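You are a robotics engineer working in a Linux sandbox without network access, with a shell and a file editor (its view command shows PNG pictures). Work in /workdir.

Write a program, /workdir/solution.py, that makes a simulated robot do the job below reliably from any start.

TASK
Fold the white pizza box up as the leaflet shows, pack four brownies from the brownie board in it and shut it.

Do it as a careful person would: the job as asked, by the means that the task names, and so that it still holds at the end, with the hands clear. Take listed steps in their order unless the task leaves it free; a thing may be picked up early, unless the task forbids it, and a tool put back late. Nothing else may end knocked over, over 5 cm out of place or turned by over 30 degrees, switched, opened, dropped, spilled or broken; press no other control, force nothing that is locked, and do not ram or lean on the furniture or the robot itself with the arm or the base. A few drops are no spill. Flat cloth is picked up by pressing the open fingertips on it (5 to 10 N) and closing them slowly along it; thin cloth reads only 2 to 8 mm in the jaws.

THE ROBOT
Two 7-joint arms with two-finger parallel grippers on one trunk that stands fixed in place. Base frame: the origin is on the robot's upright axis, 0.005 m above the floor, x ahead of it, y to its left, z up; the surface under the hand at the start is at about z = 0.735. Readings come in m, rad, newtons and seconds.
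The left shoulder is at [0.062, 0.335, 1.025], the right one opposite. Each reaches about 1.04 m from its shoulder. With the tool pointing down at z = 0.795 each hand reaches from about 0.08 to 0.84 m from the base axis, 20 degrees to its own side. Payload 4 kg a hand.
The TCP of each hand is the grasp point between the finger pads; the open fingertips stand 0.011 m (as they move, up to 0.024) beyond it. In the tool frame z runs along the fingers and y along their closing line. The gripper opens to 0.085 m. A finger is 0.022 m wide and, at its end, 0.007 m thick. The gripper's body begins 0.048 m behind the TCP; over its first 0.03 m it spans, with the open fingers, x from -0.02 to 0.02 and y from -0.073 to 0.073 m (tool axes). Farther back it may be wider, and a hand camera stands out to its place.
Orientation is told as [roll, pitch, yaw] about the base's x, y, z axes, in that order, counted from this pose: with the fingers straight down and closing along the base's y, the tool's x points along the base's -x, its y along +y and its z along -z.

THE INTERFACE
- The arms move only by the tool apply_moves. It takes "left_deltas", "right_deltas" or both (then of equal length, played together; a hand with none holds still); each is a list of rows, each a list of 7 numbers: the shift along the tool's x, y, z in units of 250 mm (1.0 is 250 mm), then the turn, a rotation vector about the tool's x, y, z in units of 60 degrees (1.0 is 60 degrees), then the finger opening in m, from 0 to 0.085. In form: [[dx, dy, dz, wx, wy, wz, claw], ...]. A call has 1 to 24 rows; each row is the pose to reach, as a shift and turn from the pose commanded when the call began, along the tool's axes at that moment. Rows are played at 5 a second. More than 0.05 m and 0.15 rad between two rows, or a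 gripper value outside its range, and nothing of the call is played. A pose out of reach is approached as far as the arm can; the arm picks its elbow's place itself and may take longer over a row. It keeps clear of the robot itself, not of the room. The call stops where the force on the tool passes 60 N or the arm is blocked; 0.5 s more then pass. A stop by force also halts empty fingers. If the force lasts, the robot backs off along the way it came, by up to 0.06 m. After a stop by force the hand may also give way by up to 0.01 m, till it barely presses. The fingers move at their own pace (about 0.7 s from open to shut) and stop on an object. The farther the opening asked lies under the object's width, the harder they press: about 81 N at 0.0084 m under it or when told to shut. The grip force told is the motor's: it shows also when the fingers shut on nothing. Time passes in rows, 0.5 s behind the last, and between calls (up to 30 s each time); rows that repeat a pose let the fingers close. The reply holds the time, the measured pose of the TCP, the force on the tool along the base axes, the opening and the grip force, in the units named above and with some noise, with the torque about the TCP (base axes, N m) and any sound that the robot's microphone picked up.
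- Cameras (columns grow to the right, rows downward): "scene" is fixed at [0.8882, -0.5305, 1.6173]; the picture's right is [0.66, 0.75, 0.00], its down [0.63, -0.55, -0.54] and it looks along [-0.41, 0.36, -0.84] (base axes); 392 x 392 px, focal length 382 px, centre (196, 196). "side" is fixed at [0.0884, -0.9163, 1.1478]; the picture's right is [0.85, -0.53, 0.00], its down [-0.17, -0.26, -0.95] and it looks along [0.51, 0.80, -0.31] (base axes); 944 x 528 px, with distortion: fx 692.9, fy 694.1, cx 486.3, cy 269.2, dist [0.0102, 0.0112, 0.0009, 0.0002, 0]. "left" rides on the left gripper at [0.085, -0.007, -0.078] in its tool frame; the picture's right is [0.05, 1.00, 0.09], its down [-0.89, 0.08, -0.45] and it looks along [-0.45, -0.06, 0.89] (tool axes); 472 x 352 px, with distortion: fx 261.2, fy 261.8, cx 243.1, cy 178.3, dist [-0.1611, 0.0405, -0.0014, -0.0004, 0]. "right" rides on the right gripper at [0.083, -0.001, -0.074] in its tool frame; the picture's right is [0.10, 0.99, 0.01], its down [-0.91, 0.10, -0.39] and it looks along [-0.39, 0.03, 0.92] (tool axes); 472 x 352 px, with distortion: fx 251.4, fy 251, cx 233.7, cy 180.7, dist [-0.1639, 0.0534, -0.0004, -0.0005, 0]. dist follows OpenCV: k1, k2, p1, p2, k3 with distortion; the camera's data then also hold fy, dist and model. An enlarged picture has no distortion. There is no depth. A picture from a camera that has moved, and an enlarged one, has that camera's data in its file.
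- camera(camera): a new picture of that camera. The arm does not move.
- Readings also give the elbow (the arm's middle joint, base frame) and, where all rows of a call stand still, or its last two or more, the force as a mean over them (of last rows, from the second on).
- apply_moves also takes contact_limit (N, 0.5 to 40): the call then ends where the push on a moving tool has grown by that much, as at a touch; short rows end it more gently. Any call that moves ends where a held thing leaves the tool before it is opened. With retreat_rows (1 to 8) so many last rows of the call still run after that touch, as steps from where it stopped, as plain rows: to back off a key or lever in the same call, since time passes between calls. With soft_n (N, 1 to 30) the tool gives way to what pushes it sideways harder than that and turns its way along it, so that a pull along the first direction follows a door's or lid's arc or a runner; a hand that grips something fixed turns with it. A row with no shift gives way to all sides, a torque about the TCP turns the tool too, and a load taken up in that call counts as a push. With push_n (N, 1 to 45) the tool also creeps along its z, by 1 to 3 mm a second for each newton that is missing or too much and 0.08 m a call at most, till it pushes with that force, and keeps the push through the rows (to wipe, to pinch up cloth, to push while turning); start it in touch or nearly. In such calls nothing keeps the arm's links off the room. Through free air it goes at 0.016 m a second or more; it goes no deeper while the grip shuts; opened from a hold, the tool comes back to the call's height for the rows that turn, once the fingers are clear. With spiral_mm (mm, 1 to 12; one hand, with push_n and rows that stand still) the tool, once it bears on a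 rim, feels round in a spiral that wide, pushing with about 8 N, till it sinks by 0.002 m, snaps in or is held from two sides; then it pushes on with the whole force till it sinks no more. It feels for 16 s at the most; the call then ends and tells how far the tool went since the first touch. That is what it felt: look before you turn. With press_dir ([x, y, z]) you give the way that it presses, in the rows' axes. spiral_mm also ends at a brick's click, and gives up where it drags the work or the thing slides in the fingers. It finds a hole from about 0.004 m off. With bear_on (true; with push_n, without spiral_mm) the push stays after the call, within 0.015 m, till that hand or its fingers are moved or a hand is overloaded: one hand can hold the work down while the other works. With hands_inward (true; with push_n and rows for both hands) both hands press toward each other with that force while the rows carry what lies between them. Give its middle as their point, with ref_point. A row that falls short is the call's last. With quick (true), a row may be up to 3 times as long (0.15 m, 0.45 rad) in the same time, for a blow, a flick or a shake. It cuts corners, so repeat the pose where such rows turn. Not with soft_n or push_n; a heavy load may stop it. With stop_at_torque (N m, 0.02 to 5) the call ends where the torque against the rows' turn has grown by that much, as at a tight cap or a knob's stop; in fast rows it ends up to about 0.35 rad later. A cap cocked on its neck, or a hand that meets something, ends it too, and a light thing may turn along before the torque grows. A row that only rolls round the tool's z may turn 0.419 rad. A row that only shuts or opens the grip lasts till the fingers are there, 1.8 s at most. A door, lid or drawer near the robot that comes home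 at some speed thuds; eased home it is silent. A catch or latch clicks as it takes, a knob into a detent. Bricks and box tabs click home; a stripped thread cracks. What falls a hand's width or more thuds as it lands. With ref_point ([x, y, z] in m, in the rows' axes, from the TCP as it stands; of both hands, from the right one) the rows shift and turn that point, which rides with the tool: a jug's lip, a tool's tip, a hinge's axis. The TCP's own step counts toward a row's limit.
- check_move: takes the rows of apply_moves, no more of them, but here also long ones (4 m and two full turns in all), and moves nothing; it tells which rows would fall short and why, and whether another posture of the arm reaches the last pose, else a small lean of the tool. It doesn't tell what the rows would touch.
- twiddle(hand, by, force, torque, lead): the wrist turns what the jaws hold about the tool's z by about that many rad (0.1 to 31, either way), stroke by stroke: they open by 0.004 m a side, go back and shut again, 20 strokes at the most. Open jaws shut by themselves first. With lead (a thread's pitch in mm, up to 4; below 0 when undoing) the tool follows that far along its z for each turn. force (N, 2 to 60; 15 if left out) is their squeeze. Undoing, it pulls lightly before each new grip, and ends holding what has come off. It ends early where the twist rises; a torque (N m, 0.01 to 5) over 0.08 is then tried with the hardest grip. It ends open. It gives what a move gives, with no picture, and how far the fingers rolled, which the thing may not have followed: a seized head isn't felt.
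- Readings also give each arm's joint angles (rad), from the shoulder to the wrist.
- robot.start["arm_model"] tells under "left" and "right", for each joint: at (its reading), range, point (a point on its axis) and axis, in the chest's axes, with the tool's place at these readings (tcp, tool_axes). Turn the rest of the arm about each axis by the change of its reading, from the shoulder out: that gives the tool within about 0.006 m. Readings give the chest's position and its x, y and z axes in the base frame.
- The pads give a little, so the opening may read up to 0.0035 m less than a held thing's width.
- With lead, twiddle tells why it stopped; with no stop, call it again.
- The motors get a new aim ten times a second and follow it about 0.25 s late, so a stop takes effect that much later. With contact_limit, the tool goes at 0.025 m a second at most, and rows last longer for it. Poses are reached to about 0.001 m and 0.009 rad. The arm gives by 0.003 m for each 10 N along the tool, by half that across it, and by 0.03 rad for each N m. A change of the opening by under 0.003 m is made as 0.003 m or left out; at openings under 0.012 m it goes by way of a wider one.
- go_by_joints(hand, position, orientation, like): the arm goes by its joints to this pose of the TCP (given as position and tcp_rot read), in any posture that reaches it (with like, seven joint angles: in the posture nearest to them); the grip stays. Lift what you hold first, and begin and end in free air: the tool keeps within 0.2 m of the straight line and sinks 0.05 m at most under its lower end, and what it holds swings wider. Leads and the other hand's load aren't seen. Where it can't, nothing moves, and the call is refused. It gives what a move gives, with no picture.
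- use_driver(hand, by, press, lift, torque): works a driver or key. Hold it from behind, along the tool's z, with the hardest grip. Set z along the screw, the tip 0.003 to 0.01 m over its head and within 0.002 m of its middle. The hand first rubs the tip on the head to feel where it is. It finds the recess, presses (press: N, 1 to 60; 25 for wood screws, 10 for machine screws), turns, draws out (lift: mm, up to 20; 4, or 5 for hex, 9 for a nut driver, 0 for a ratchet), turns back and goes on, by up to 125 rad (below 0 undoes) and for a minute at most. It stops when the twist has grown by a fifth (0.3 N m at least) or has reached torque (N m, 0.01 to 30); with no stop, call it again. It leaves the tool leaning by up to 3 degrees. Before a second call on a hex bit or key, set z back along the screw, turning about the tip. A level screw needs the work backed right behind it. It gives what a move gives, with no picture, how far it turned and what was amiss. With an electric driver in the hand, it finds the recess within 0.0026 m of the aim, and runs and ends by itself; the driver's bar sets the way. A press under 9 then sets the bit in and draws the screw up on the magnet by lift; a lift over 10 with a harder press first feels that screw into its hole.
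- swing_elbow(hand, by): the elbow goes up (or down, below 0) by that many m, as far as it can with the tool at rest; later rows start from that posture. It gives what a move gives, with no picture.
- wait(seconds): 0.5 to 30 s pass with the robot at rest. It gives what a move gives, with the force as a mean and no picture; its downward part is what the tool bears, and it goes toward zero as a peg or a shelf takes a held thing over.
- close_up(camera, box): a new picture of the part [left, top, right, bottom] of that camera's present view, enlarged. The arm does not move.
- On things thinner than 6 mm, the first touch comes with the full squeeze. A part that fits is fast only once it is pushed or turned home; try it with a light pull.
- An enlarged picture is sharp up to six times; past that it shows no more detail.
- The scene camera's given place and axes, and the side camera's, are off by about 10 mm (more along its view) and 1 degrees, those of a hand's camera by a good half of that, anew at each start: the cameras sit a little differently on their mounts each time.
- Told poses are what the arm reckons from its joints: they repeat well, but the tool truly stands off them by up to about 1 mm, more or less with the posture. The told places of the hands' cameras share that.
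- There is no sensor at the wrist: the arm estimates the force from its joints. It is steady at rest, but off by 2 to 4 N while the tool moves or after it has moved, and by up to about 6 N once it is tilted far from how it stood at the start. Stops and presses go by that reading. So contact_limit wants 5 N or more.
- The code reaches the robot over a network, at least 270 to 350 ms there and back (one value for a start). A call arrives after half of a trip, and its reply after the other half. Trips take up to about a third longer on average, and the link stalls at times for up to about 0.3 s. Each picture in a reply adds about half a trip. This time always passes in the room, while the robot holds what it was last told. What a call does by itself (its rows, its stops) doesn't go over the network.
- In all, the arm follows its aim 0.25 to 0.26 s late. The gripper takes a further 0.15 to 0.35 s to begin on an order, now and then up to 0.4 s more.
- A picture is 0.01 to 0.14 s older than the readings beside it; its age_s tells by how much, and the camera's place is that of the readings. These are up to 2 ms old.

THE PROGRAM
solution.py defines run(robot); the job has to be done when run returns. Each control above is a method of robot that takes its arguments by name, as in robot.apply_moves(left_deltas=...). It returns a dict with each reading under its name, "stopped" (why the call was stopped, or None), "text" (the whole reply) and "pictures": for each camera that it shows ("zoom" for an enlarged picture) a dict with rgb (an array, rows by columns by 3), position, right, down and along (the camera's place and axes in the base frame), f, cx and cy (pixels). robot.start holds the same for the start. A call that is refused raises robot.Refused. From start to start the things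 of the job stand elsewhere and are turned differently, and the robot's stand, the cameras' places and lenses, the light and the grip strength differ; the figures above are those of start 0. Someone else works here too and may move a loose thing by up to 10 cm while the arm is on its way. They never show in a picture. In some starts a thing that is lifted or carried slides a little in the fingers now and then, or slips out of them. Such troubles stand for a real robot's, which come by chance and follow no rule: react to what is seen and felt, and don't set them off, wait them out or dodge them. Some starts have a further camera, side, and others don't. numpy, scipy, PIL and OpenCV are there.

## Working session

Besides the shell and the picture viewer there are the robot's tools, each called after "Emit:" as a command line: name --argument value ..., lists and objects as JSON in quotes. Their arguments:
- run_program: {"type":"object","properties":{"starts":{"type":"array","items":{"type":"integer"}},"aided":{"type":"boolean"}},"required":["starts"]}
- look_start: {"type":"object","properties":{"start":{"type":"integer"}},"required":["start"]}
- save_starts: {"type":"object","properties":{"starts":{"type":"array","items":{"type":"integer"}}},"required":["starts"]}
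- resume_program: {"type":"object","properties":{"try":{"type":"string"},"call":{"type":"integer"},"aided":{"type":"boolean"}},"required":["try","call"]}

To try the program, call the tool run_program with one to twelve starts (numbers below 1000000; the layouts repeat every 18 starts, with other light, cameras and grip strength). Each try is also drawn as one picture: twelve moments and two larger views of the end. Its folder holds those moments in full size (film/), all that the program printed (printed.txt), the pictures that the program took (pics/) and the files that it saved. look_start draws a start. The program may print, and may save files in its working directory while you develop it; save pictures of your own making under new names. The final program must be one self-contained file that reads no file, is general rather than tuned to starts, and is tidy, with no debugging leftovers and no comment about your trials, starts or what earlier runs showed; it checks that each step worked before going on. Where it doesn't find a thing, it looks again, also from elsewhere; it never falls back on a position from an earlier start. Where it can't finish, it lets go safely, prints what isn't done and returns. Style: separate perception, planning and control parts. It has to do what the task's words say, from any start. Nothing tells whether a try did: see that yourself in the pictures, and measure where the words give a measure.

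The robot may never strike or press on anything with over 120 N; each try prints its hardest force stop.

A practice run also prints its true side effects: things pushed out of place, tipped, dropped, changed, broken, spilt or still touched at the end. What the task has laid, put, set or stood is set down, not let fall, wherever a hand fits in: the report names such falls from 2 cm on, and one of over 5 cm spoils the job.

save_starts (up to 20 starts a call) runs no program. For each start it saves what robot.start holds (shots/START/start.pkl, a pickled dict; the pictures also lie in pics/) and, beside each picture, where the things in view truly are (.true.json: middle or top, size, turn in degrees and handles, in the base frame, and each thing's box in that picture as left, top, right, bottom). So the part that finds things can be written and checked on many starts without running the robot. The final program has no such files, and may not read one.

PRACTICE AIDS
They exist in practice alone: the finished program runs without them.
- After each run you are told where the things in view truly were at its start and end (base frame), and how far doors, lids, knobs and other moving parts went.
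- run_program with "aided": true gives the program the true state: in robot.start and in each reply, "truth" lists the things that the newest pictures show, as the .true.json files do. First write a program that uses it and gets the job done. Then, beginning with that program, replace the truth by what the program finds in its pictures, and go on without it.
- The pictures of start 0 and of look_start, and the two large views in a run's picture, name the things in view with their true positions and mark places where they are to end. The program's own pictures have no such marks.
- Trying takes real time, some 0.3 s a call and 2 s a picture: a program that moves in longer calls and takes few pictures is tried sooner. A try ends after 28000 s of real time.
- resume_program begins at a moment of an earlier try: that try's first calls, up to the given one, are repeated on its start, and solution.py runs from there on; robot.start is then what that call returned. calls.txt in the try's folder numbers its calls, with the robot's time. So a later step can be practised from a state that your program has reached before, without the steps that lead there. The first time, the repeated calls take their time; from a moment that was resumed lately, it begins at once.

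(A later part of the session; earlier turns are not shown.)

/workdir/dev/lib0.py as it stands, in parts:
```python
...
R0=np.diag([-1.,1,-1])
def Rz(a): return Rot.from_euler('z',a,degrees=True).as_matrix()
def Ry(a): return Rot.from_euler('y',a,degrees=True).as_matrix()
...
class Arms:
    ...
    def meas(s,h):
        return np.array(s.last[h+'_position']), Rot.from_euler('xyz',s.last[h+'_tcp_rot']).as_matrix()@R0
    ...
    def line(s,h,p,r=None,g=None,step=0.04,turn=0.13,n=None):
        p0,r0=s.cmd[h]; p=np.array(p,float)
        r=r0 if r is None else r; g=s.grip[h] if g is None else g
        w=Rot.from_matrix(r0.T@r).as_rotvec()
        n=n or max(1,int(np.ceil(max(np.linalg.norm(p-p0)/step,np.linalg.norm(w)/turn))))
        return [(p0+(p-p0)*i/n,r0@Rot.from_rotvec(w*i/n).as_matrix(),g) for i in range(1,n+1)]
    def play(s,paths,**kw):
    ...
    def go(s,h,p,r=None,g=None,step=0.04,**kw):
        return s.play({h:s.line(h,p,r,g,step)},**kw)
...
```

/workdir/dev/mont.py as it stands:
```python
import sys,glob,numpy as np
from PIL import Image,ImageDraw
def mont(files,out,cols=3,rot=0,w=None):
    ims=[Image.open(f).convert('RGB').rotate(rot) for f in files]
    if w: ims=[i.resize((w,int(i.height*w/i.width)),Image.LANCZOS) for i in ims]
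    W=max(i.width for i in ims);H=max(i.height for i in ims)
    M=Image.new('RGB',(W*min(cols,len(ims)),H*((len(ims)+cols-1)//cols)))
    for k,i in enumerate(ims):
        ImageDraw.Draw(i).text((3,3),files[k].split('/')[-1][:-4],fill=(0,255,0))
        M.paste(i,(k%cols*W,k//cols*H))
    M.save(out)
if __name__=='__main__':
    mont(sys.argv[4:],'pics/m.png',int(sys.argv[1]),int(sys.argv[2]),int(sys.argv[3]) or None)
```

View /workdir/pics/m.png

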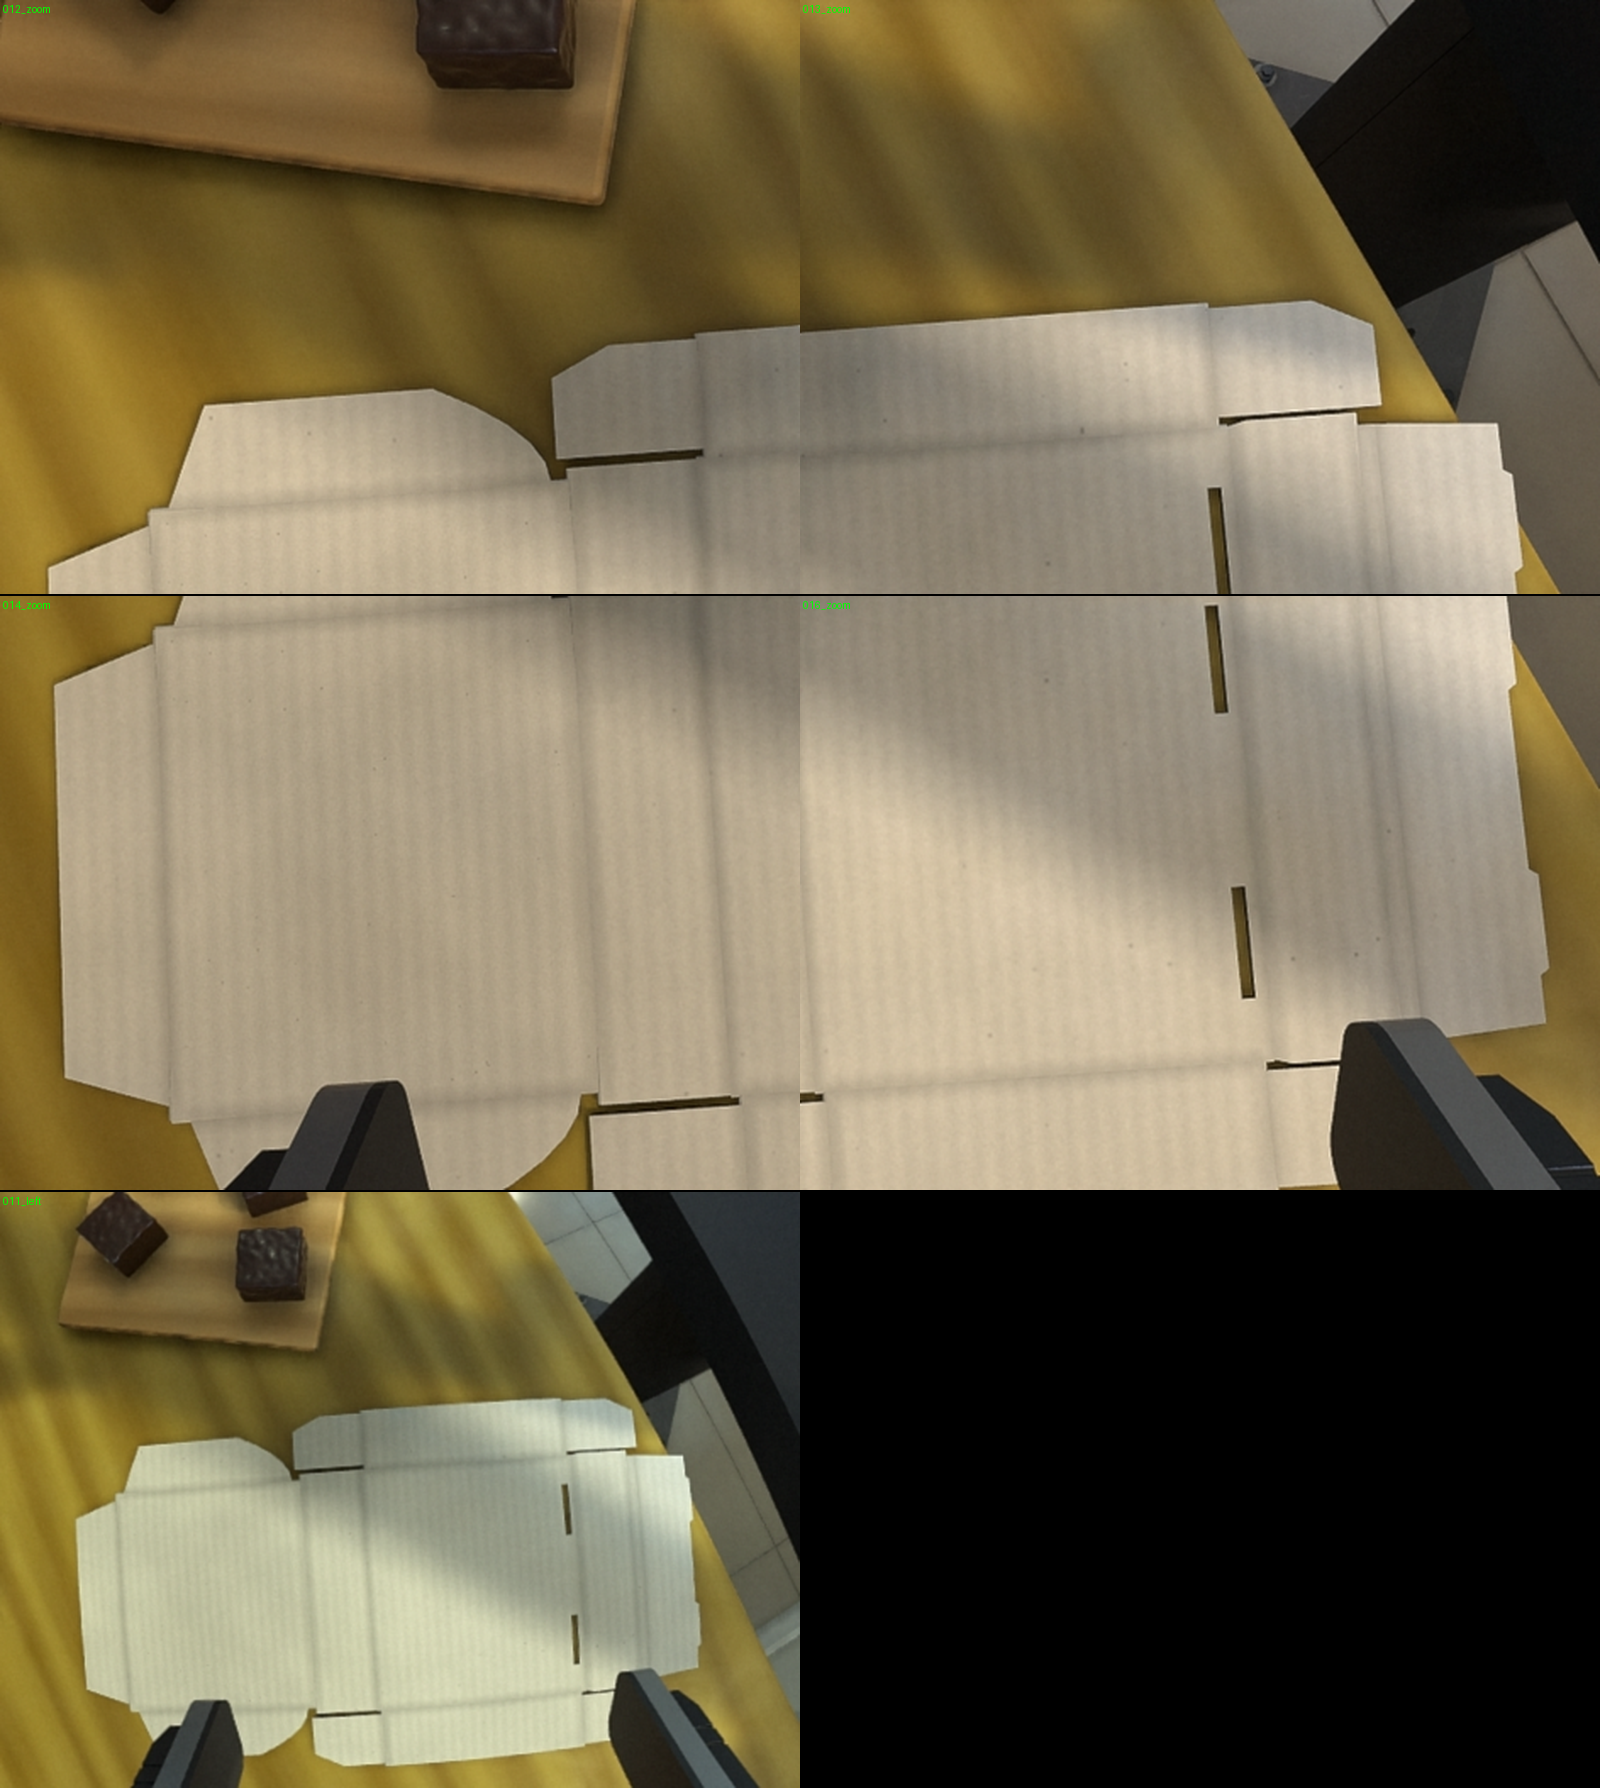

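```bash
cd /workdir; cat > /tmp/a.py <<'E'
import json,pickle,numpy as np,collections
D=collections.defaultdict(list)
for s in range(18):
  T={}
  for n in ['scene','left','right','side']:
    d=json.load(open(f'shots/{s}/pics/000_{n}.true.json'))
    for t in d['things']: T[t['name']]=t
  b=T['white pizza box'];a=np.radians(b['yaw']);R=np.array([[np.cos(a),np.sin(a),0],[-np.sin(a),np.cos(a),0],[0,0,1]])
  for k,t in T.items():
    for f in('pivot','centre','handles'):
      if 'pivot' in t and f in t: D[k[16:],f].append(R@(np.ravel(t[f])-b['centre']))
for k in sorted(D): print(k,len(D[k]),np.round(np.mean(D[k],0)*1000,1))
import cv2
from PIL import Image
a=np.radians(-111);R=np.array([[np.cos(a),-np.sin(a),0],[np.sin(a),np.cos(a),0],[0,0,1]])
S=4
Y,X=np.meshgrid(np.arange(-185*S,315*S)/S,np.arange(-145*S,145*S)/S)
P=np.stack([X,Y,0*X],-1)/1000@R.T+[0.454,0.155,0.742]
out=np.zeros(X.shape+(3,),np.uint8)
for n in['012','013','014','016']:
  c=json.load(open(f'runs/003_start17/pics/{n}_zoom.json'));im=np.array(Image.open(f'runs/003_start17/pics/{n}_zoom.png').convert('RGB'))
  Q=P-c['position'];z=Q@c['along'];u=Q@c['right']/z*c['f']+c['cx']-.5;v=Q@c['down']/z*c['f']+c['cy']-.5
  w=cv2.remap(im,u.astype('f4'),v.astype('f4'),cv2.INTER_CUBIC);m=(u>1)&(v>1)&(u<470)&(v<348)
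  out[m]=w[m]
for g in range(-180,315,10):
  out[::4,(g+185)*S]=(0,0,255) if g%50 else (255,0,0)
for g in range(-140,145,10):
  out[(g+145)*S,::4]=(0,0,255) if g%50 else (255,0,0)
Image.fromarray(out).save('pics/m.png')
E
python3 /tmp/a.py
```

```text
('back wall', 'centre') 18 [ 0.1 98.2  0. ]
('back wall', 'pivot') 18 [-0.1 76.5  0. ]
('front wall', 'centre') 17 [  0.1 -98.4   0. ]
('front wall', 'pivot') 17 [  0.1 -76.6   0. ]
('inner wall', 'centre') 11 [   0.3 -147.3    0. ]
('inner wall', 'handles') 11 [   0.3 -160.7    0. ]
('inner wall', 'pivot') 11 [  -0.  -126.4    0. ]
('left back ear', 'centre') 13 [-107.9   97.6    0. ]
('left back ear', 'handles') 13 [-99.1 115.7   0. ]
('left back ear', 'pivot') 13 [-108.8   73.3    0. ]
('left front ear', 'centre') 10 [-107.6 -100.3    0. ]
('left front ear', 'handles') 10 [ -98.8 -121.2    0. ]
('left front ear', 'pivot') 10 [-108.6  -73.1    0. ]
('left lid wing', 'centre') 6 [-98.4 194.1   0. ]
('left lid wing', 'handles') 6 [-108.9  203.4    0. ]
('left lid wing', 'pivot') 6 [-81.8 191.3   0. ]
('left side', 'centre') 17 [-1.082e+02  1.000e-01  0.000e+00]
('left side', 'pivot') 17 [-86.5  -0.1   0. ]
('lid', 'centre') 9 [  0.4 191.2   0. ]
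('lid', 'pivot') 9 [  0.2 119.5   0. ]
('right back ear', 'centre') 11 [108.   97.3   0. ]
('right back ear', 'handles') 11 [103.7 115.3   0. ]
('right back ear', 'pivot') 11 [108.8  73.    0. ]
('right front ear', 'centre') 11 [ 108.  -100.4    0. ]
('right front ear', 'handles') 11 [ 103.6 -121.2    0. ]
('right front ear', 'pivot') 11 [108.7 -73.3   0. ]
('right lid wing', 'centre') 6 [ 98.  194.2   0. ]
('right lid wing', 'handles') 6 [108.8 203.8   0. ]
('right lid wing', 'pivot') 6 [ 81.5 191.5   0. ]
('right side', 'centre') 18 [1.081e+02 1.000e-01 0.000e+00]
('right side', 'pivot') 18 [86.6 -0.1  0. ]
('wall top', 'centre') 13 [ 1.00e-01 -1.23e+02  0.00e+00]
('wall top', 'pivot') 13 [-1.000e-01 -1.195e+02  0.000e+00]
```

View /workdir/pics/m.png

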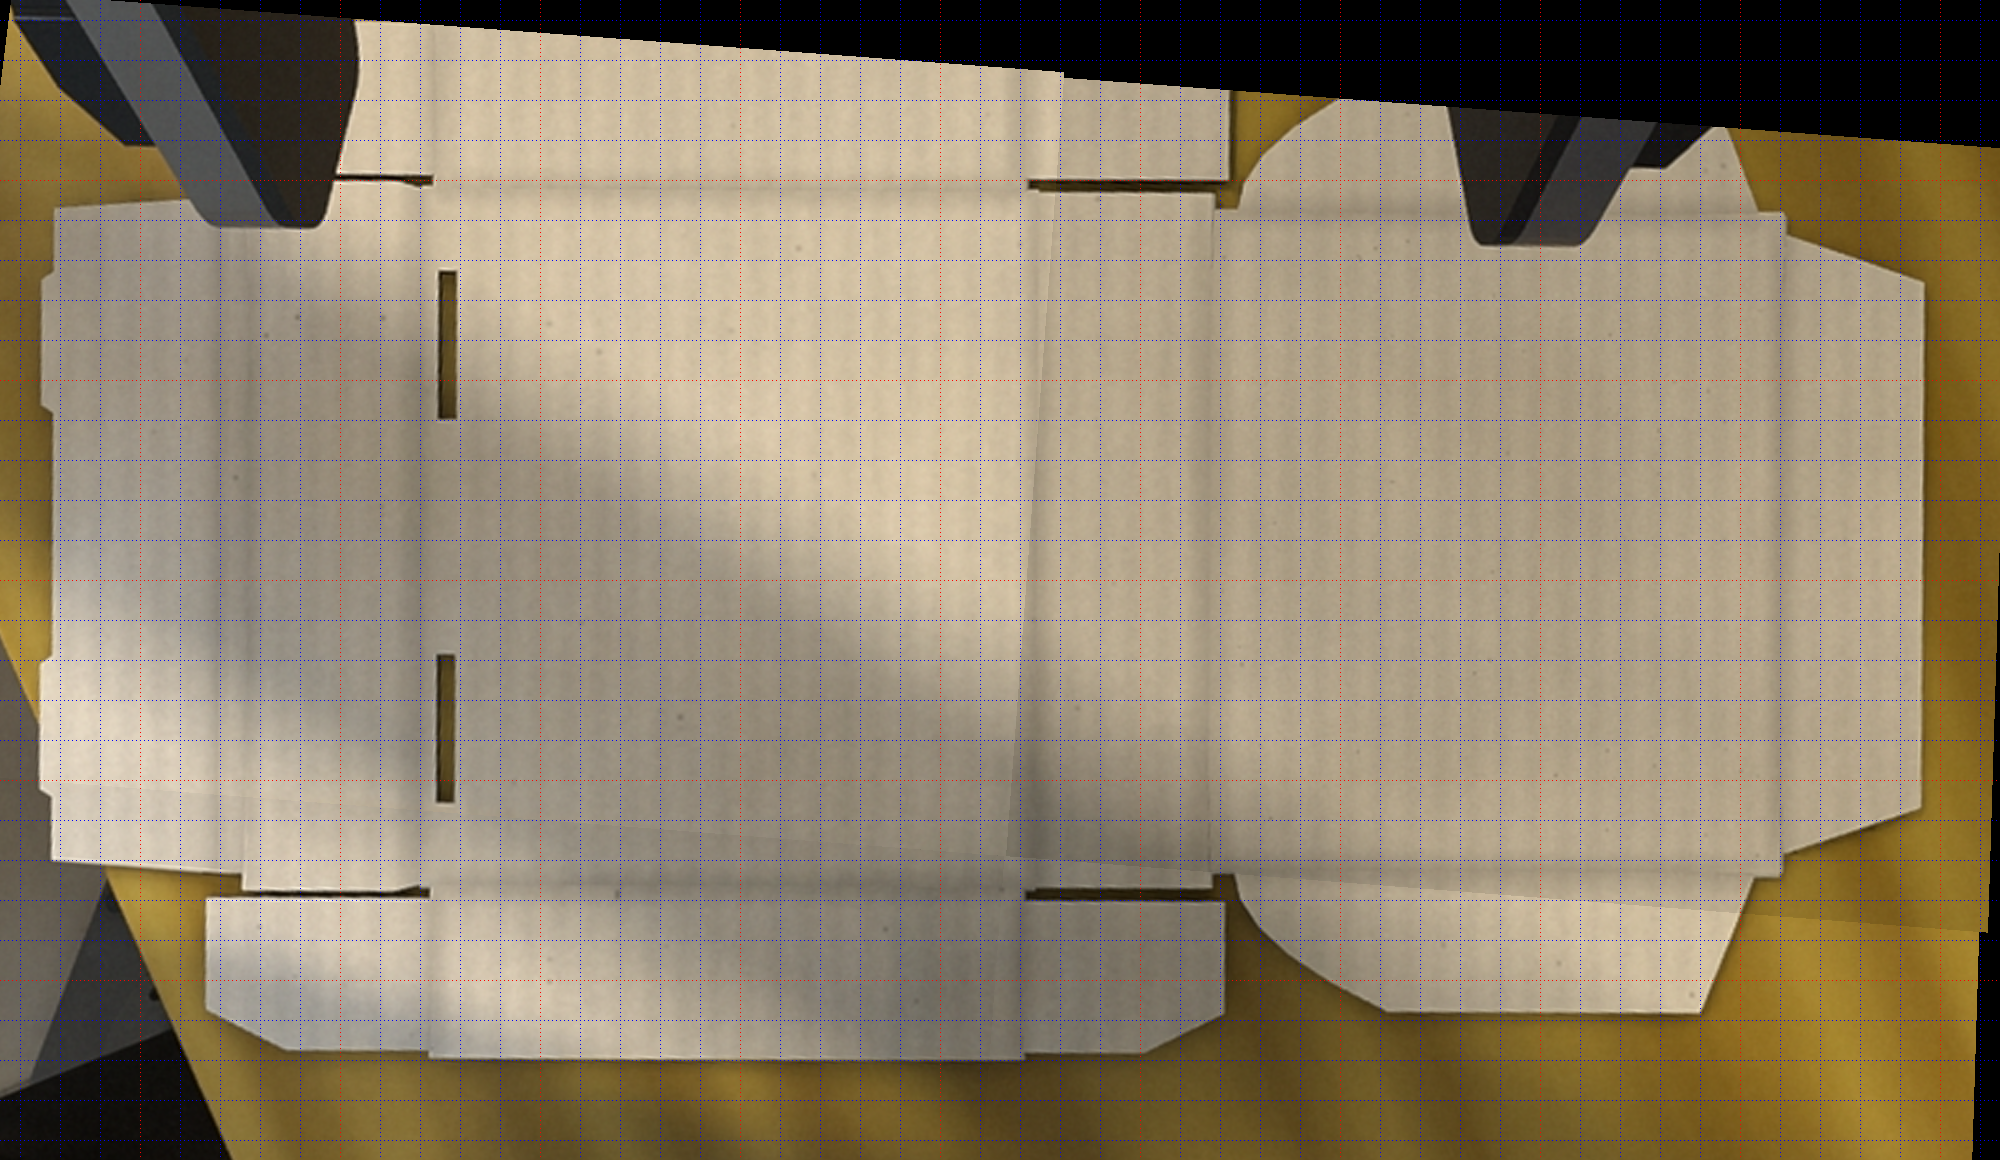

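```bash
cd /workdir; cat >> dev/lib0.py <<'E'
def things(r):
    t=r.get('truth') or []
    if isinstance(t,dict): t=t['things']
    return t
def boxframe(r):
    b=[t for t in things(r) if t['name']=='white pizza box'][0]
    return np.array(b['centre'][:2]+[b['foot_top_z'][0]]),b['yaw']
def ang(r):
    o=[]
    for t in things(r):
        n=t['name'][16:]
        if 'now' in t: o.append(''.join(w[0] for w in n.split()).upper()+'=%d'%t['now'])
        if t['name']=='white pizza box': o.insert(0,' box %s y%d t%d'%(t['centre'],t['yaw'],t['tilt']))
    return ' '.join(sorted(o))
def zoom_at(robot,cam,p,half):
    c=robot.start['pictures'][cam];q=np.array(p)-c['position'];z=q@c['along']
    u=q@c['right']/z*c['f']+c['cx'];v=q@c['down']/z*c['f']+c['cy'];h=half/z*c['f']
    H,W=c['rgb'].shape[:2]
    try: return robot.close_up(camera=cam,box=[max(0,int(u-h*W/H)),max(0,int(v-h)),min(W,int(u+h*W/H)),min(H,int(v+h))])
    except robot.Refused as e: print('zoom',e)
E
cat dev/lib0.py > solution.py; cat >> solution.py <<'E'
def run(robot):
    a=Arms(robot)
    o,yaw=boxframe(robot.start); B=Rz(yaw)
    P=lambda x,y,z:o+B@np.array([x,y,z])/1000
    def st(tag,h='left'):
        l=a.last
        print(tag,'t',l['time'],'pos',np.round(B.T@(l[h+'_position']-o)*1000,1),'F',np.round(B.T@l[h+'_ft_force'],1),'Fr',np.round(B.T@l['right_ft_force'],1),ang(l))
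    RR=B@Ry(25)@Rz(90)@R0
    RL=B@Rz(90)@R0
    a.play({'left':a.line('left',P(-150,0,120),RL,0.0),'right':a.line('right',P(250,0,250),RR,0.0)})
    a.go('right',P(40,0,60));st('r','right')
    a.go('right',P(40,0,10),contact_limit=6);st('r touch','right'); print(a.last['text'])
    a.play({'right':a.line('right',a.cmd['right'][0],n=5)},push_n=15,press_dir=list(RR.T@[0,0,-1]),bear_on=True);st('r press','right'); print(a.last['text'])
    a.go('left',P(-150,0,40))
    a.go('left',P(-150,0,10),contact_limit=6);st('l touch')
    z=(a.meas('left')[0][2]-o[2])*1000
    for dz in (3,2,1,0,-1,-2,2):
        a.go('left',P(-150,0,z+dz));st('l z%d'%dz)
    zoom_at(robot,'scene',P(-130,0,20),0.06)
    for x in (-140,-138,-137,-136,-135):
        a.go('left',P(x,0,z+1));st('l x%d'%x)
    for t in (10,20,30,45,60):
        a.go('left',P(-135+43.5*(1-np.cos(np.radians(t))),0,z+1+43.5*np.sin(np.radians(t))),step=0.004);st('l a%d'%t)
        if t in(10,45): zoom_at(robot,'scene',P(-130,0,20),0.06)
    a.go('left',P(-150,0,z+20));st('off')
    zoom_at(robot,'scene',P(-100,0,20),0.15)
E
```

```text
(no output)
```

Emit:
run_program --starts '[2]' --aided true

```text
start 2: the program ran to its end; ended at 36 s after 28 calls; force stops 0; side effects: treat box is still touched; picture: runs/004_start2/film.png
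truly, at the start (base frame, m): white pizza box middle [0.477, 0.198, 0.736], turned -92.0 degrees; brownie middle [0.445, -0.04, 0.761], turned -142.0 degrees; white pizza box inside top [0.479, 0.198, 0.737], turned -92.0 degrees; brownie middle [0.418, -0.147, 0.761], turned 60.0 degrees; brownie middle [0.503, -0.207, 0.761], turned -26.0 degrees; brownie middle [0.539, -0.077, 0.761], turned -102.0 degrees; brownie board middle [0.472, -0.126, 0.741], turned 67.0 degrees; white pizza box back wall middle [0.575, 0.194, 0.736], turned to -0.0 degrees (shut 90.0, open 0.0); white pizza box right side middle [0.473, 0.09, 0.736], turned to 0.0 degrees (shut 90.0, open 0.0); white pizza box right back ear middle [0.57, 0.086, 0.736], turned to 0.0 degrees (shut 90.0, open 0.0); box leaflet middle [0.759, -0.16, 0.867], turned -87.0 degrees; white pizza box front wall middle [0.379, 0.202, 0.736], turned to -0.0 degrees (shut 90.0, open 0.0); white pizza box left side middle [0.481, 0.306, 0.736], turned to 0.0 degrees (shut 90.0, open 0.0); white pizza box left back ear middle [0.579, 0.302, 0.736], turned to 0.0 degrees (shut 90.0, open 0.0); white pizza box lid middle [0.668, 0.191, 0.736], turned to 0.0 degrees (shut 90.0, open 0.0); white pizza box right front ear middle [0.372, 0.094, 0.736], turned to -0.0 degrees (shut 90.0, open 0.0)
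truly, at the end (base frame, m): white pizza box middle [0.478, 0.199, 0.736], turned -92.0 degrees; brownie middle [0.445, -0.04, 0.761], turned -142.0 degrees; white pizza box inside top [0.479, 0.199, 0.737], turned -92.0 degrees; brownie middle [0.418, -0.147, 0.761], turned 60.0 degrees; brownie middle [0.503, -0.207, 0.761], turned -26.0 degrees; brownie middle [0.539, -0.077, 0.761], turned -102.0 degrees; white pizza box left side middle [0.482, 0.307, 0.736], turned to 0.0 degrees (shut 90.0, open 0.0); white pizza box right side middle [0.474, 0.091, 0.736], turned to 0.0 degrees (shut 90.0, open 0.0); white pizza box front wall middle [0.379, 0.203, 0.736], turned to 0.0 degrees (shut 90.0, open 0.0); white pizza box back wall middle [0.576, 0.196, 0.736], turned to 0.0 degrees (shut 90.0, open 0.0); white pizza box left back ear middle [0.579, 0.303, 0.736], turned to 0.0 degrees (shut 90.0, open 0.0); white pizza box left front ear middle [0.381, 0.311, 0.736], turned to 0.0 degrees (shut 90.0, open 0.0); white pizza box right back ear middle [0.571, 0.088, 0.736], turned to 0.0 degrees (shut 90.0, open 0.0); white pizza box right front ear middle [0.373, 0.095, 0.736], turned to 0.0 degrees (shut 90.0, open 0.0); white pizza box wall top middle [0.355, 0.204, 0.736], turned to -0.0 degrees (shut 90.0, open 0.0); white pizza box inner wall middle [0.33, 0.205, 0.736], turned to -0.0 degrees (shut 90.0, open 0.0)
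truly, parts that move: white pizza box back wall turns from 90 (shut) to 0 (open) degrees: -0 at the start, -0 to -0 on the way, 0 at the end; white pizza box right side turns from 90 (shut) to 0 (open) degrees: 0 at the start, 0 to 0 on the way, 0 at the end; white pizza box right back ear turns from 90 (shut) to 0 (open) degrees: 0 at the start, 0 to 0 on the way, 0 at the end; white pizza box front wall turns from 90 (shut) to 0 (open) degrees: -0 at the start, -0 to -0 on the way, 0 at the end; white pizza box left side turns from 90 (shut) to 0 (open) degrees: 0 at the start, 0 to 0 on the way, 0 at the end; white pizza box left back ear turns from 90 (shut) to 0 (open) degrees: 0 at the start, 0 to 0 on the way, 0 at the end; white pizza box lid turns from 90 (shut) to 0 (open) degrees: 0 at the start, 0 to 0 on the way, 0 at the end; white pizza box right front ear turns from 90 (shut) to 0 (open) degrees: -0 at the start, -0 to -0 on the way, 0 at the end
[0.477, 0.199, 0.736] y-92 t0 BW=0 FW=0 IW=0 LBE=0 LFE=0 LS=0 RBE=0 RFE=0 RS=0 WT=0
l z-1 t 18.2 pos [-150.1    0.4   24.5] F [-2.1  0.1  1.7] Fr [ 3.  -3.8 14.9]  box [0.477, 0.199, 0.736] y-92 t0 BW=0 FW=0 IW=0 LBE=0 LFE=0 LS=0 RBE=0 RFE=0 RS=0 WT=0
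l z-2 t 19.2 pos [-150.1    0.4   24.5] F [-0.9  1.   3.5] Fr [ 3.  -3.8 14.9]  box [0.477, 0.199, 0.736] y-92 t0 BW=0 FW=0 IW=0 LBE=0 LFE=0 LS=0 RBE=0 RFE=0 RS=0 WT=0
l z2 t 20.4 pos [-150.2   -0.3   26.9] F [-1.9  0.7 -1.1] Fr [ 3.3 -4.  15.3]  box [0.477, 0.199, 0.736] y-92 t0 BW=0 FW=0 IW=0 LBE=0 LFE=0 LS=0 RBE=0 RFE=0 RS=0 WT=0
l x-140 t 21.9 pos [-1.408e+02  1.000e-01  2.470e+01] F [-2.1  0.8 -0.6] Fr [ 2.7 -3.6 14.7]  box [0.477, 0.199, 0.736] y-92 t0 BW=0 FW=0 IW=0 LBE=0 LFE=0 LS=0 RBE=0 RFE=0 RS=0 WT=0
l x-138 t 23.0 pos [-138.7    0.4   25.1] F [-1.8  0.3 -1. ] Fr [ 2.8 -3.7 14.8]  box [0.478, 0.199, 0.736] y-92 t0 BW=0 FW=0 IW=0 LBE=0 LFE=0 LS=0 RBE=0 RFE=0 RS=0 WT=0
l x-137 t 24.0 pos [-137.4    0.2   24.5] F [-2.2  0.4 -1. ] Fr [ 2.7 -3.7 14.7]  box [0.478, 0.199, 0.736] y-92 t0 BW=0 FW=0 IW=0 LBE=0 LFE=0 LS=0 RBE=0 RFE=0 RS=0 WT=0
l x-136 t 25.1 pos [-1.363e+02  1.000e-01  2.500e+01] F [-3.6  0.1 -0.7] Fr [ 2.7 -3.6 14.7]  box [0.478, 0.199, 0.736] y-92 t0 BW=0 FW=0 IW=0 LBE=0 LFE=0 LS=0 RBE=0 RFE=0 RS=0 WT=0
l x-135 t 26.1 pos [-135.6    0.6   26.3] F [-4.3 -0.3  1.4] Fr [ 2.5 -3.4 14.6]  box [0.478, 0.199, 0.736] y-92 t0 BW=0 FW=0 IW=0 LBE=0 LFE=0 LS=0 RBE=0 RFE=0 RS=0 WT=0
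l a10 t 27.4 pos [-135.1   -0.5   33.1] F [-0.6  0.1 -0.8] Fr [ 3.  -3.4 15.3]  box [0.478, 0.199, 0.736] y-92 t0 BW=0 FW=0 IW=0 LBE=0 LFE=0 LS=0 RBE=0 RFE=0 RS=0 WT=0
l a20 t 29.1 pos [-1.326e+02  1.000e-01  4.020e+01] F [-0.5  1.5  0.6] Fr [ 2.7 -3.1 14.9]  box [0.478, 0.199, 0.736] y-92 t0 BW=0 FW=0 IW=0 LBE=0 LFE=0 LS=0 RBE=0 RFE=0 RS=0 WT=0
l a30 t 30.3 pos [-1.301e+02 -1.000e-01  4.710e+01] F [0.2 2.1 1.4] Fr [ 2.8 -3.1 14.9]  box [0.478, 0.199, 0.736] y-92 t0 BW=0 FW=0 IW=0 LBE=0 LFE=0 LS=0 RBE=0 RFE=0 RS=0 WT=0
l a45 t 31.9 pos [-122.6    0.    55.4] F [-1.   1.8  0.4] Fr [ 2.6 -2.9 14.6]  box [0.478, 0.199, 0.736] y-92 t0 BW=0 FW=0 IW=0 LBE=0 LFE=0 LS=0 RBE=0 RFE=0 RS=0 WT=0
l a60 t 33.8 pos [-1.133e+02 -1.000e-01  6.330e+01] F [-0.4 -0.   0.5] Fr [ 2.6 -3.  14.7]  box [0.478, 0.199, 0.736] y-92 t0 BW=0 FW=0 IW=0 LBE=0 LFE=0 LS=0 RBE=0 RFE=0 RS=0 WT=0
off t 35.0 pos [-150.2   -0.2   43.6] F [-0.1  1.1  1.8] Fr [ 3.1 -3.1 15.3]  box [0.478, 0.199, 0.736] y-92 t0 BW=0 FW=0 IW=0 LBE=0 LFE=0 LS=0 RBE=0 RFE=0 RS=0 WT=0
```

```bash
cd /workdir; R=$(ls -d runs/* | tail -1); cat $R/printed.txt; python3 dev/mont.py 2 0 600 $R/pics/*zoom.png
```

```text
r t 5.3 pos [40.3  1.  61.3] F [-0.4 -0.1 -1.8] Fr [-0.4 -0.1 -1.8]  box [0.477, 0.198, 0.736] y-92 t0 BW=0 FW=0 IW=0 LBE=0 LFE=0 LS=0 RBE=0 RFE=0 RS=0 WT=0
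STOP stopped in row 2 (right hand): the force on the tool changed by as much as was asked; the commanded pose now lies on the row's line, as far along as the tool got
r touch t 8.0 pos [39.6  0.1 26.8] F [-0.3  0.3 -1.2] Fr [-0.3  0.3 -1.2]  box [0.477, 0.198, 0.736] y-92 t0 BW=0 FW=0 IW=0 LBE=0 LFE=0 LS=0 RBE=0 RFE=0 RS=0 WT=0
time: 8.0
left_position: [0.4823, 0.3478, 0.8539]
left_tcp_rot: [-0.005, 0.002, -0.03]
left_ft_force: [0.7, -1.5, 1.9]
left_wrist_torque: [0.22, 0.08, -0.14]
left_width: 0.0
left_grip_force: 68.3
left_joint angles: [-0.564, 0.658, -0.778, 1.848, 0.583, 0.88, 2.676]
left_elbow: [0.27, 0.4718, 1.3609]
right_position: [0.4757, 0.1584, 0.7608]
right_tcp_rot: [0.437, 0.004, -0.031]
right_ft_force: [0.3, 0.3, -1.2]
right_wrist_torque: [0.16, -0.34, 0.07]
right_width: 0.0
right_grip_force: 66.0
right_joint angles: [0.377, 1.038, -0.62, 1.47, 0.426, 0.466, 2.105]
right_elbow: [0.3982, -0.2029, 1.241]
right joints allow a turn about the tool's z of: [6.283, -1.396]
chest position: [-0.0001, 0.0, 1.0248]
chest axes: [[1.0, 0.0, 0.0], [0.0, 1.0, 0.0], [0.0, 0.0, 1.0]]
stopped in row 2 (right hand): the force on the tool changed by as much as was asked; the commanded pose now lies on the row's line, as far along as the tool got
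r press t 9.8 pos [39.8  0.1 25.6] F [ 3.8 -4.4 15.3] Fr [ 3.8 -4.4 15.3]  box [0.477, 0.199, 0.736] y-92 t0 BW=0 FW=0 IW=0 LBE=0 LFE=0 LS=0 RBE=0 RFE=0 RS=0 WT=0
time: 9.8
left_position: [0.482, 0.3477, 0.8541]
left_tcp_rot: [-0.005, 0.0, -0.03]
left_ft_force: [0.9, -1.4, 2.0]
left_mean force: [1.02, -1.38, 1.88]
left_wrist_torque: [0.23, 0.13, -0.12]
left_width: 0.0
left_grip_force: 68.0
left_joint angles: [-0.564, 0.658, -0.778, 1.848, 0.583, 0.88, 2.676]
left_elbow: [0.27, 0.4718, 1.3609]
right_position: [0.4757, 0.1582, 0.7596]
right_tcp_rot: [0.443, 0.0, -0.03]
right_ft_force: [-4.5, -3.6, 15.3]
right_mean force: [-3.84, -2.97, 12.13]
right_still pressing with: 15
right_wrist_torque: [0.05, -0.21, 0.04]
right_width: 0.0
right_grip_force: 66.0
right_joint angles: [0.374, 1.042, -0.621, 1.475, 0.431, 0.454, 2.107]
right_elbow: [0.3991, -0.2039, 1.2401]
right joints allow a turn about the tool's z of: [6.283, -1.396]
chest position: [-0.0004, -0.0002, 1.0248]
chest axes: [[1.0, 0.0, 0.0004], [0.0, 1.0, 0.0002], [-0.0004, -0.0002, 1.0]]
STOP stopped in row 1 (left hand): the force on the tool changed by as much as was asked; the commanded pose now lies on the row's line, as far along as the tool got
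l touch t 13.0 pos [-148.8   -0.4   24.4] F [-0.6  0.8  2.1] Fr [ 3.5 -4.1 15.1]  box [0.477, 0.199, 0.736] y-92 t0 BW=0 FW=0 IW=0 LBE=0 LFE=0 LS=0 RBE=0 RFE=0 RS=0 WT=0
l z3 t 14.0 pos [-1.503e+02 -1.000e-01  2.700e+01] F [-2.2  0.6  1.3] Fr [ 3.3 -4.1 15. ]  box [0.477, 0.199, 0.736] y-92 t0 BW=0 FW=0 IW=0 LBE=0 LFE=0 LS=0 RBE=0 RFE=0 RS=0 WT=0
l z2 t 15.1 pos [-1.504e+02  1.000e-01  2.610e+01] F [-3.2  0.3  0.6] Fr [ 3.3 -4.1 15. ]  box [0.477, 0.199, 0.736] y-92 t0 BW=0 FW=0 IW=0 LBE=0 LFE=0 LS=0 RBE=0 RFE=0 RS=0 WT=0
l z1 t 16.2 pos [-150.     0.2   25.4] F [-3.1  0.4  0.3] Fr [ 3.2 -4.  15. ]  box [0.477, 0.199, 0.736] y-92 t0 BW=0 FW=0 IW=0 LBE=0 LFE=0 LS=0 RBE=0 RFE=0 RS=0 WT=0
l z0 t 17.2 pos [-1.50e+02 -1.00e-01  2.46e+01] F [-2.6  1.2 -0.1] Fr [ 3.2 -4.  14.9]  box [0.477, 0.199, 0.736] y-92 t0 BW=0 FW=0 IW=0 LBE=0 LFE=0 LS=0 RBE=0 RFE=0 RS=0 WT=0
l z-1 t 18.2 pos [-150.1    0.4   24.5] F [-2.1  0.1  1.7] Fr [ 3.  -3.8 14.9]  box [0.477, 0.199, 0.736] y-92 t0 BW=0 FW=0 IW=0 LBE=0 LFE=0 LS=0 RBE=0 RFE=0 RS=0 WT=0
l z-2 t 19.2 pos [-150.1    0.4   24.5] F [-0.9  1.   3.5] Fr [ 3.  -3.8 14.9]  box [0.477, 0.199, 0.736] y-92 t0 BW=0 FW=0 IW=0 LBE=0 LFE=0 LS=0 RBE=0 RFE=0 RS=0 WT=0
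l z2 t 20.4 pos [-150.2   -0.3   26.9] F [-1.9  0.7 -1.1] Fr [ 3.3 -4.  15.3]  box [0.477, 0.199, 0.736] y-92 t0 BW=0 FW=0 IW=0 LBE=0 LFE=0 LS=0 RBE=0 RFE=0 RS=0 WT=0
l x-140 t 21.9 pos [-1.408e+02  1.000e-01  2.470e+01] F [-2.1  0.8 -0.6] Fr [ 2.7 -3.6 14.7]  box [0.477, 0.199, 0.736] y-92 t0 BW=0 FW=0 IW=0 LBE=0 LFE=0 LS=0 RBE=0 RFE=0 RS=0 WT=0
l x-138 t 23.0 pos [-138.7    0.4   25.1] F [-1.8  0.3 -1. ] Fr [ 2.8 -3.7 14.8]  box [0.478, 0.199, 0.736] y-92 t0 BW=0 FW=0 IW=0 LBE=0 LFE=0 LS=0 RBE=0 RFE=0 RS=0 WT=0
l x-137 t 24.0 pos [-137.4    0.2   24.5] F [-2.2  0.4 -1. ] Fr [ 2.7 -3.7 14.7]  box [0.478, 0.199, 0.736] y-92 t0 BW=0 FW=0 IW=0 LBE=0 LFE=0 LS=0 RBE=0 RFE=0 RS=0 WT=0
l x-136 t 25.1 pos [-1.363e+02  1.000e-01  2.500e+01] F [-3.6  0.1 -0.7] Fr [ 2.7 -3.6 14.7]  box [0.478, 0.199, 0.736] y-92 t0 BW=0 FW=0 IW=0 LBE=0 LFE=0 LS=0 RBE=0 RFE=0 RS=0 WT=0
l x-135 t 26.1 pos [-135.6    0.6   26.3] F [-4.3 -0.3  1.4] Fr [ 2.5 -3.4 14.6]  box [0.478, 0.199, 0.736] y-92 t0 BW=0 FW=0 IW=0 LBE=0 LFE=0 LS=0 RBE=0 RFE=0 RS=0 WT=0
l a10 t 27.4 pos [-135.1   -0.5   33.1] F [-0.6  0.1 -0.8] Fr [ 3.  -3.4 15.3]  box [0.478, 0.199, 0.736] y-92 t0 BW=0 FW=0 IW=0 LBE=0 LFE=0 LS=0 RBE=0 RFE=0 RS=0 WT=0
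l a20 t 29.1 pos [-1.326e+02  1.000e-01  4.020e+01] F [-0.5  1.5  0.6] Fr [ 2.7 -3.1 14.9]  box [0.478, 0.199, 0.736] y-92 t0 BW=0 FW=0 IW=0 LBE=0 LFE=0 LS=0 RBE=0 RFE=0 RS=0 WT=0
l a30 t 30.3 pos [-1.301e+02 -1.000e-01  4.710e+01] F [0.2 2.1 1.4] Fr [ 2.8 -3.1 14.9]  box [0.478, 0.199, 0.736] y-92 t0 BW=0 FW=0 IW=0 LBE=0 LFE=0 LS=0 RBE=0 RFE=0 RS=0 WT=0
l a45 t 31.9 pos [-122.6    0.    55.4] F [-1.   1.8  0.4] Fr [ 2.6 -2.9 14.6]  box [0.478, 0.199, 0.736] y-92 t0 BW=0 FW=0 IW=0 LBE=0 LFE=0 LS=0 RBE=0 RFE=0 RS=0 WT=0
l a60 t 33.8 pos [-1.133e+02 -1.000e-01  6.330e+01] F [-0.4 -0.   0.5] Fr [ 2.6 -3.  14.7]  box [0.478, 0.199, 0.736] y-92 t0 BW=0 FW=0 IW=0 LBE=0 LFE=0 LS=0 RBE=0 RFE=0 RS=0 WT=0
off t 35.0 pos [-150.2   -0.2   43.6] F [-0.1  1.1  1.8] Fr [ 3.1 -3.1 15.3]  box [0.478, 0.199, 0.736] y-92 t0 BW=0 FW=0 IW=0 LBE=0 LFE=0 LS=0 RBE=0 RFE=0 RS=0 WT=0
```

View /workdir/pics/m.png

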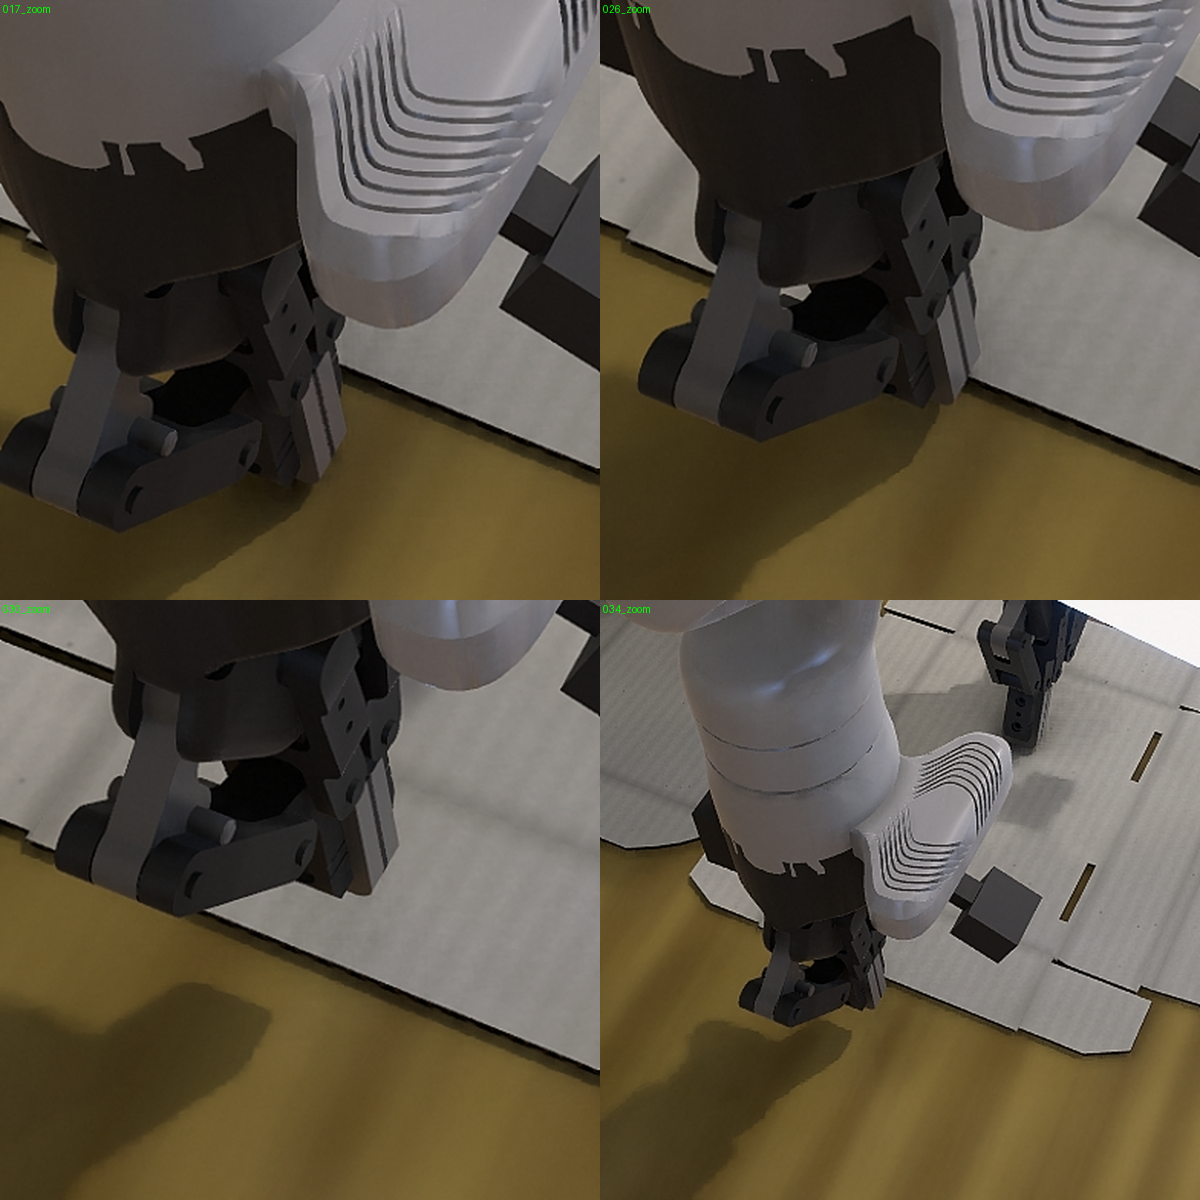

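```bash
cd /workdir; cat runs/004*/calls.txt | head; cat >> dev/lib0.py <<'E'
np.set_printoptions(suppress=True,precision=3,linewidth=200)
E
cat dev/lib0.py > solution.py; cat >> solution.py <<'E'
def run(robot):
    a=Arms(robot)
    o,yaw=boxframe(robot.start); B=Rz(yaw)
    P=lambda x,y,z:o+B@np.array([x,y,z])/1000
    def st(tag,h='left'):
        l=a.last
        print(tag,'pos',np.round(B.T@(l[h+'_position']+a.meas(h)[1]@tip-o)*1000,1),'F',np.round(B.T@l[h+'_ft_force'],1),'Fr',np.round(B.T@l['right_ft_force'],1),ang(l))
    for name,RL,g,tip in (('A',B@Rz(0)@R0,0.0,np.array([-.011,0,.0243])),('B',B@Ry(-8)@Rz(90)@R0,0.06,np.array([0,.03,.019]))):
        T=lambda x,y,z:P(x,y,z)-RL@tip
        a.go('left',T(-140,0,70),RL,g)
        a.go('left',T(-140,0,10))
        a.go('left',T(-140,0,-10),contact_limit=6);st(name+' touch')
        z=(a.meas('left')[0][2]-T(0,0,0)[2])*1000
        for x in (-132,-130,-128,-126):
            a.go('left',T(x,0,z-0.3));st('l x%d'%x)
        for t in (5,10,20,30,45,60):
            a.go('left',T(-126+43.5*(1-np.cos(np.radians(t))),0,z+43.5*np.sin(np.radians(t))),step=0.004);st('l a%d'%t)
            if t in(20,): zoom_at(robot,'scene',P(-130,0,20),0.06)
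        a.go('left',T(-150,0,z+40));st('off')
        zoom_at(robot,'scene',P(-100,0,20),0.1)
        if 'LS=0' not in ang(a.last): break
E
```

```text
1 2.1 s apply_moves
2 5.3 s apply_moves
3 8.0 s apply_moves
4 9.8 s apply_moves
5 11.0 s apply_moves
6 13.0 s apply_moves
7 14.0 s apply_moves
8 15.1 s apply_moves
9 16.2 s apply_moves
10 17.2 s apply_moves
```

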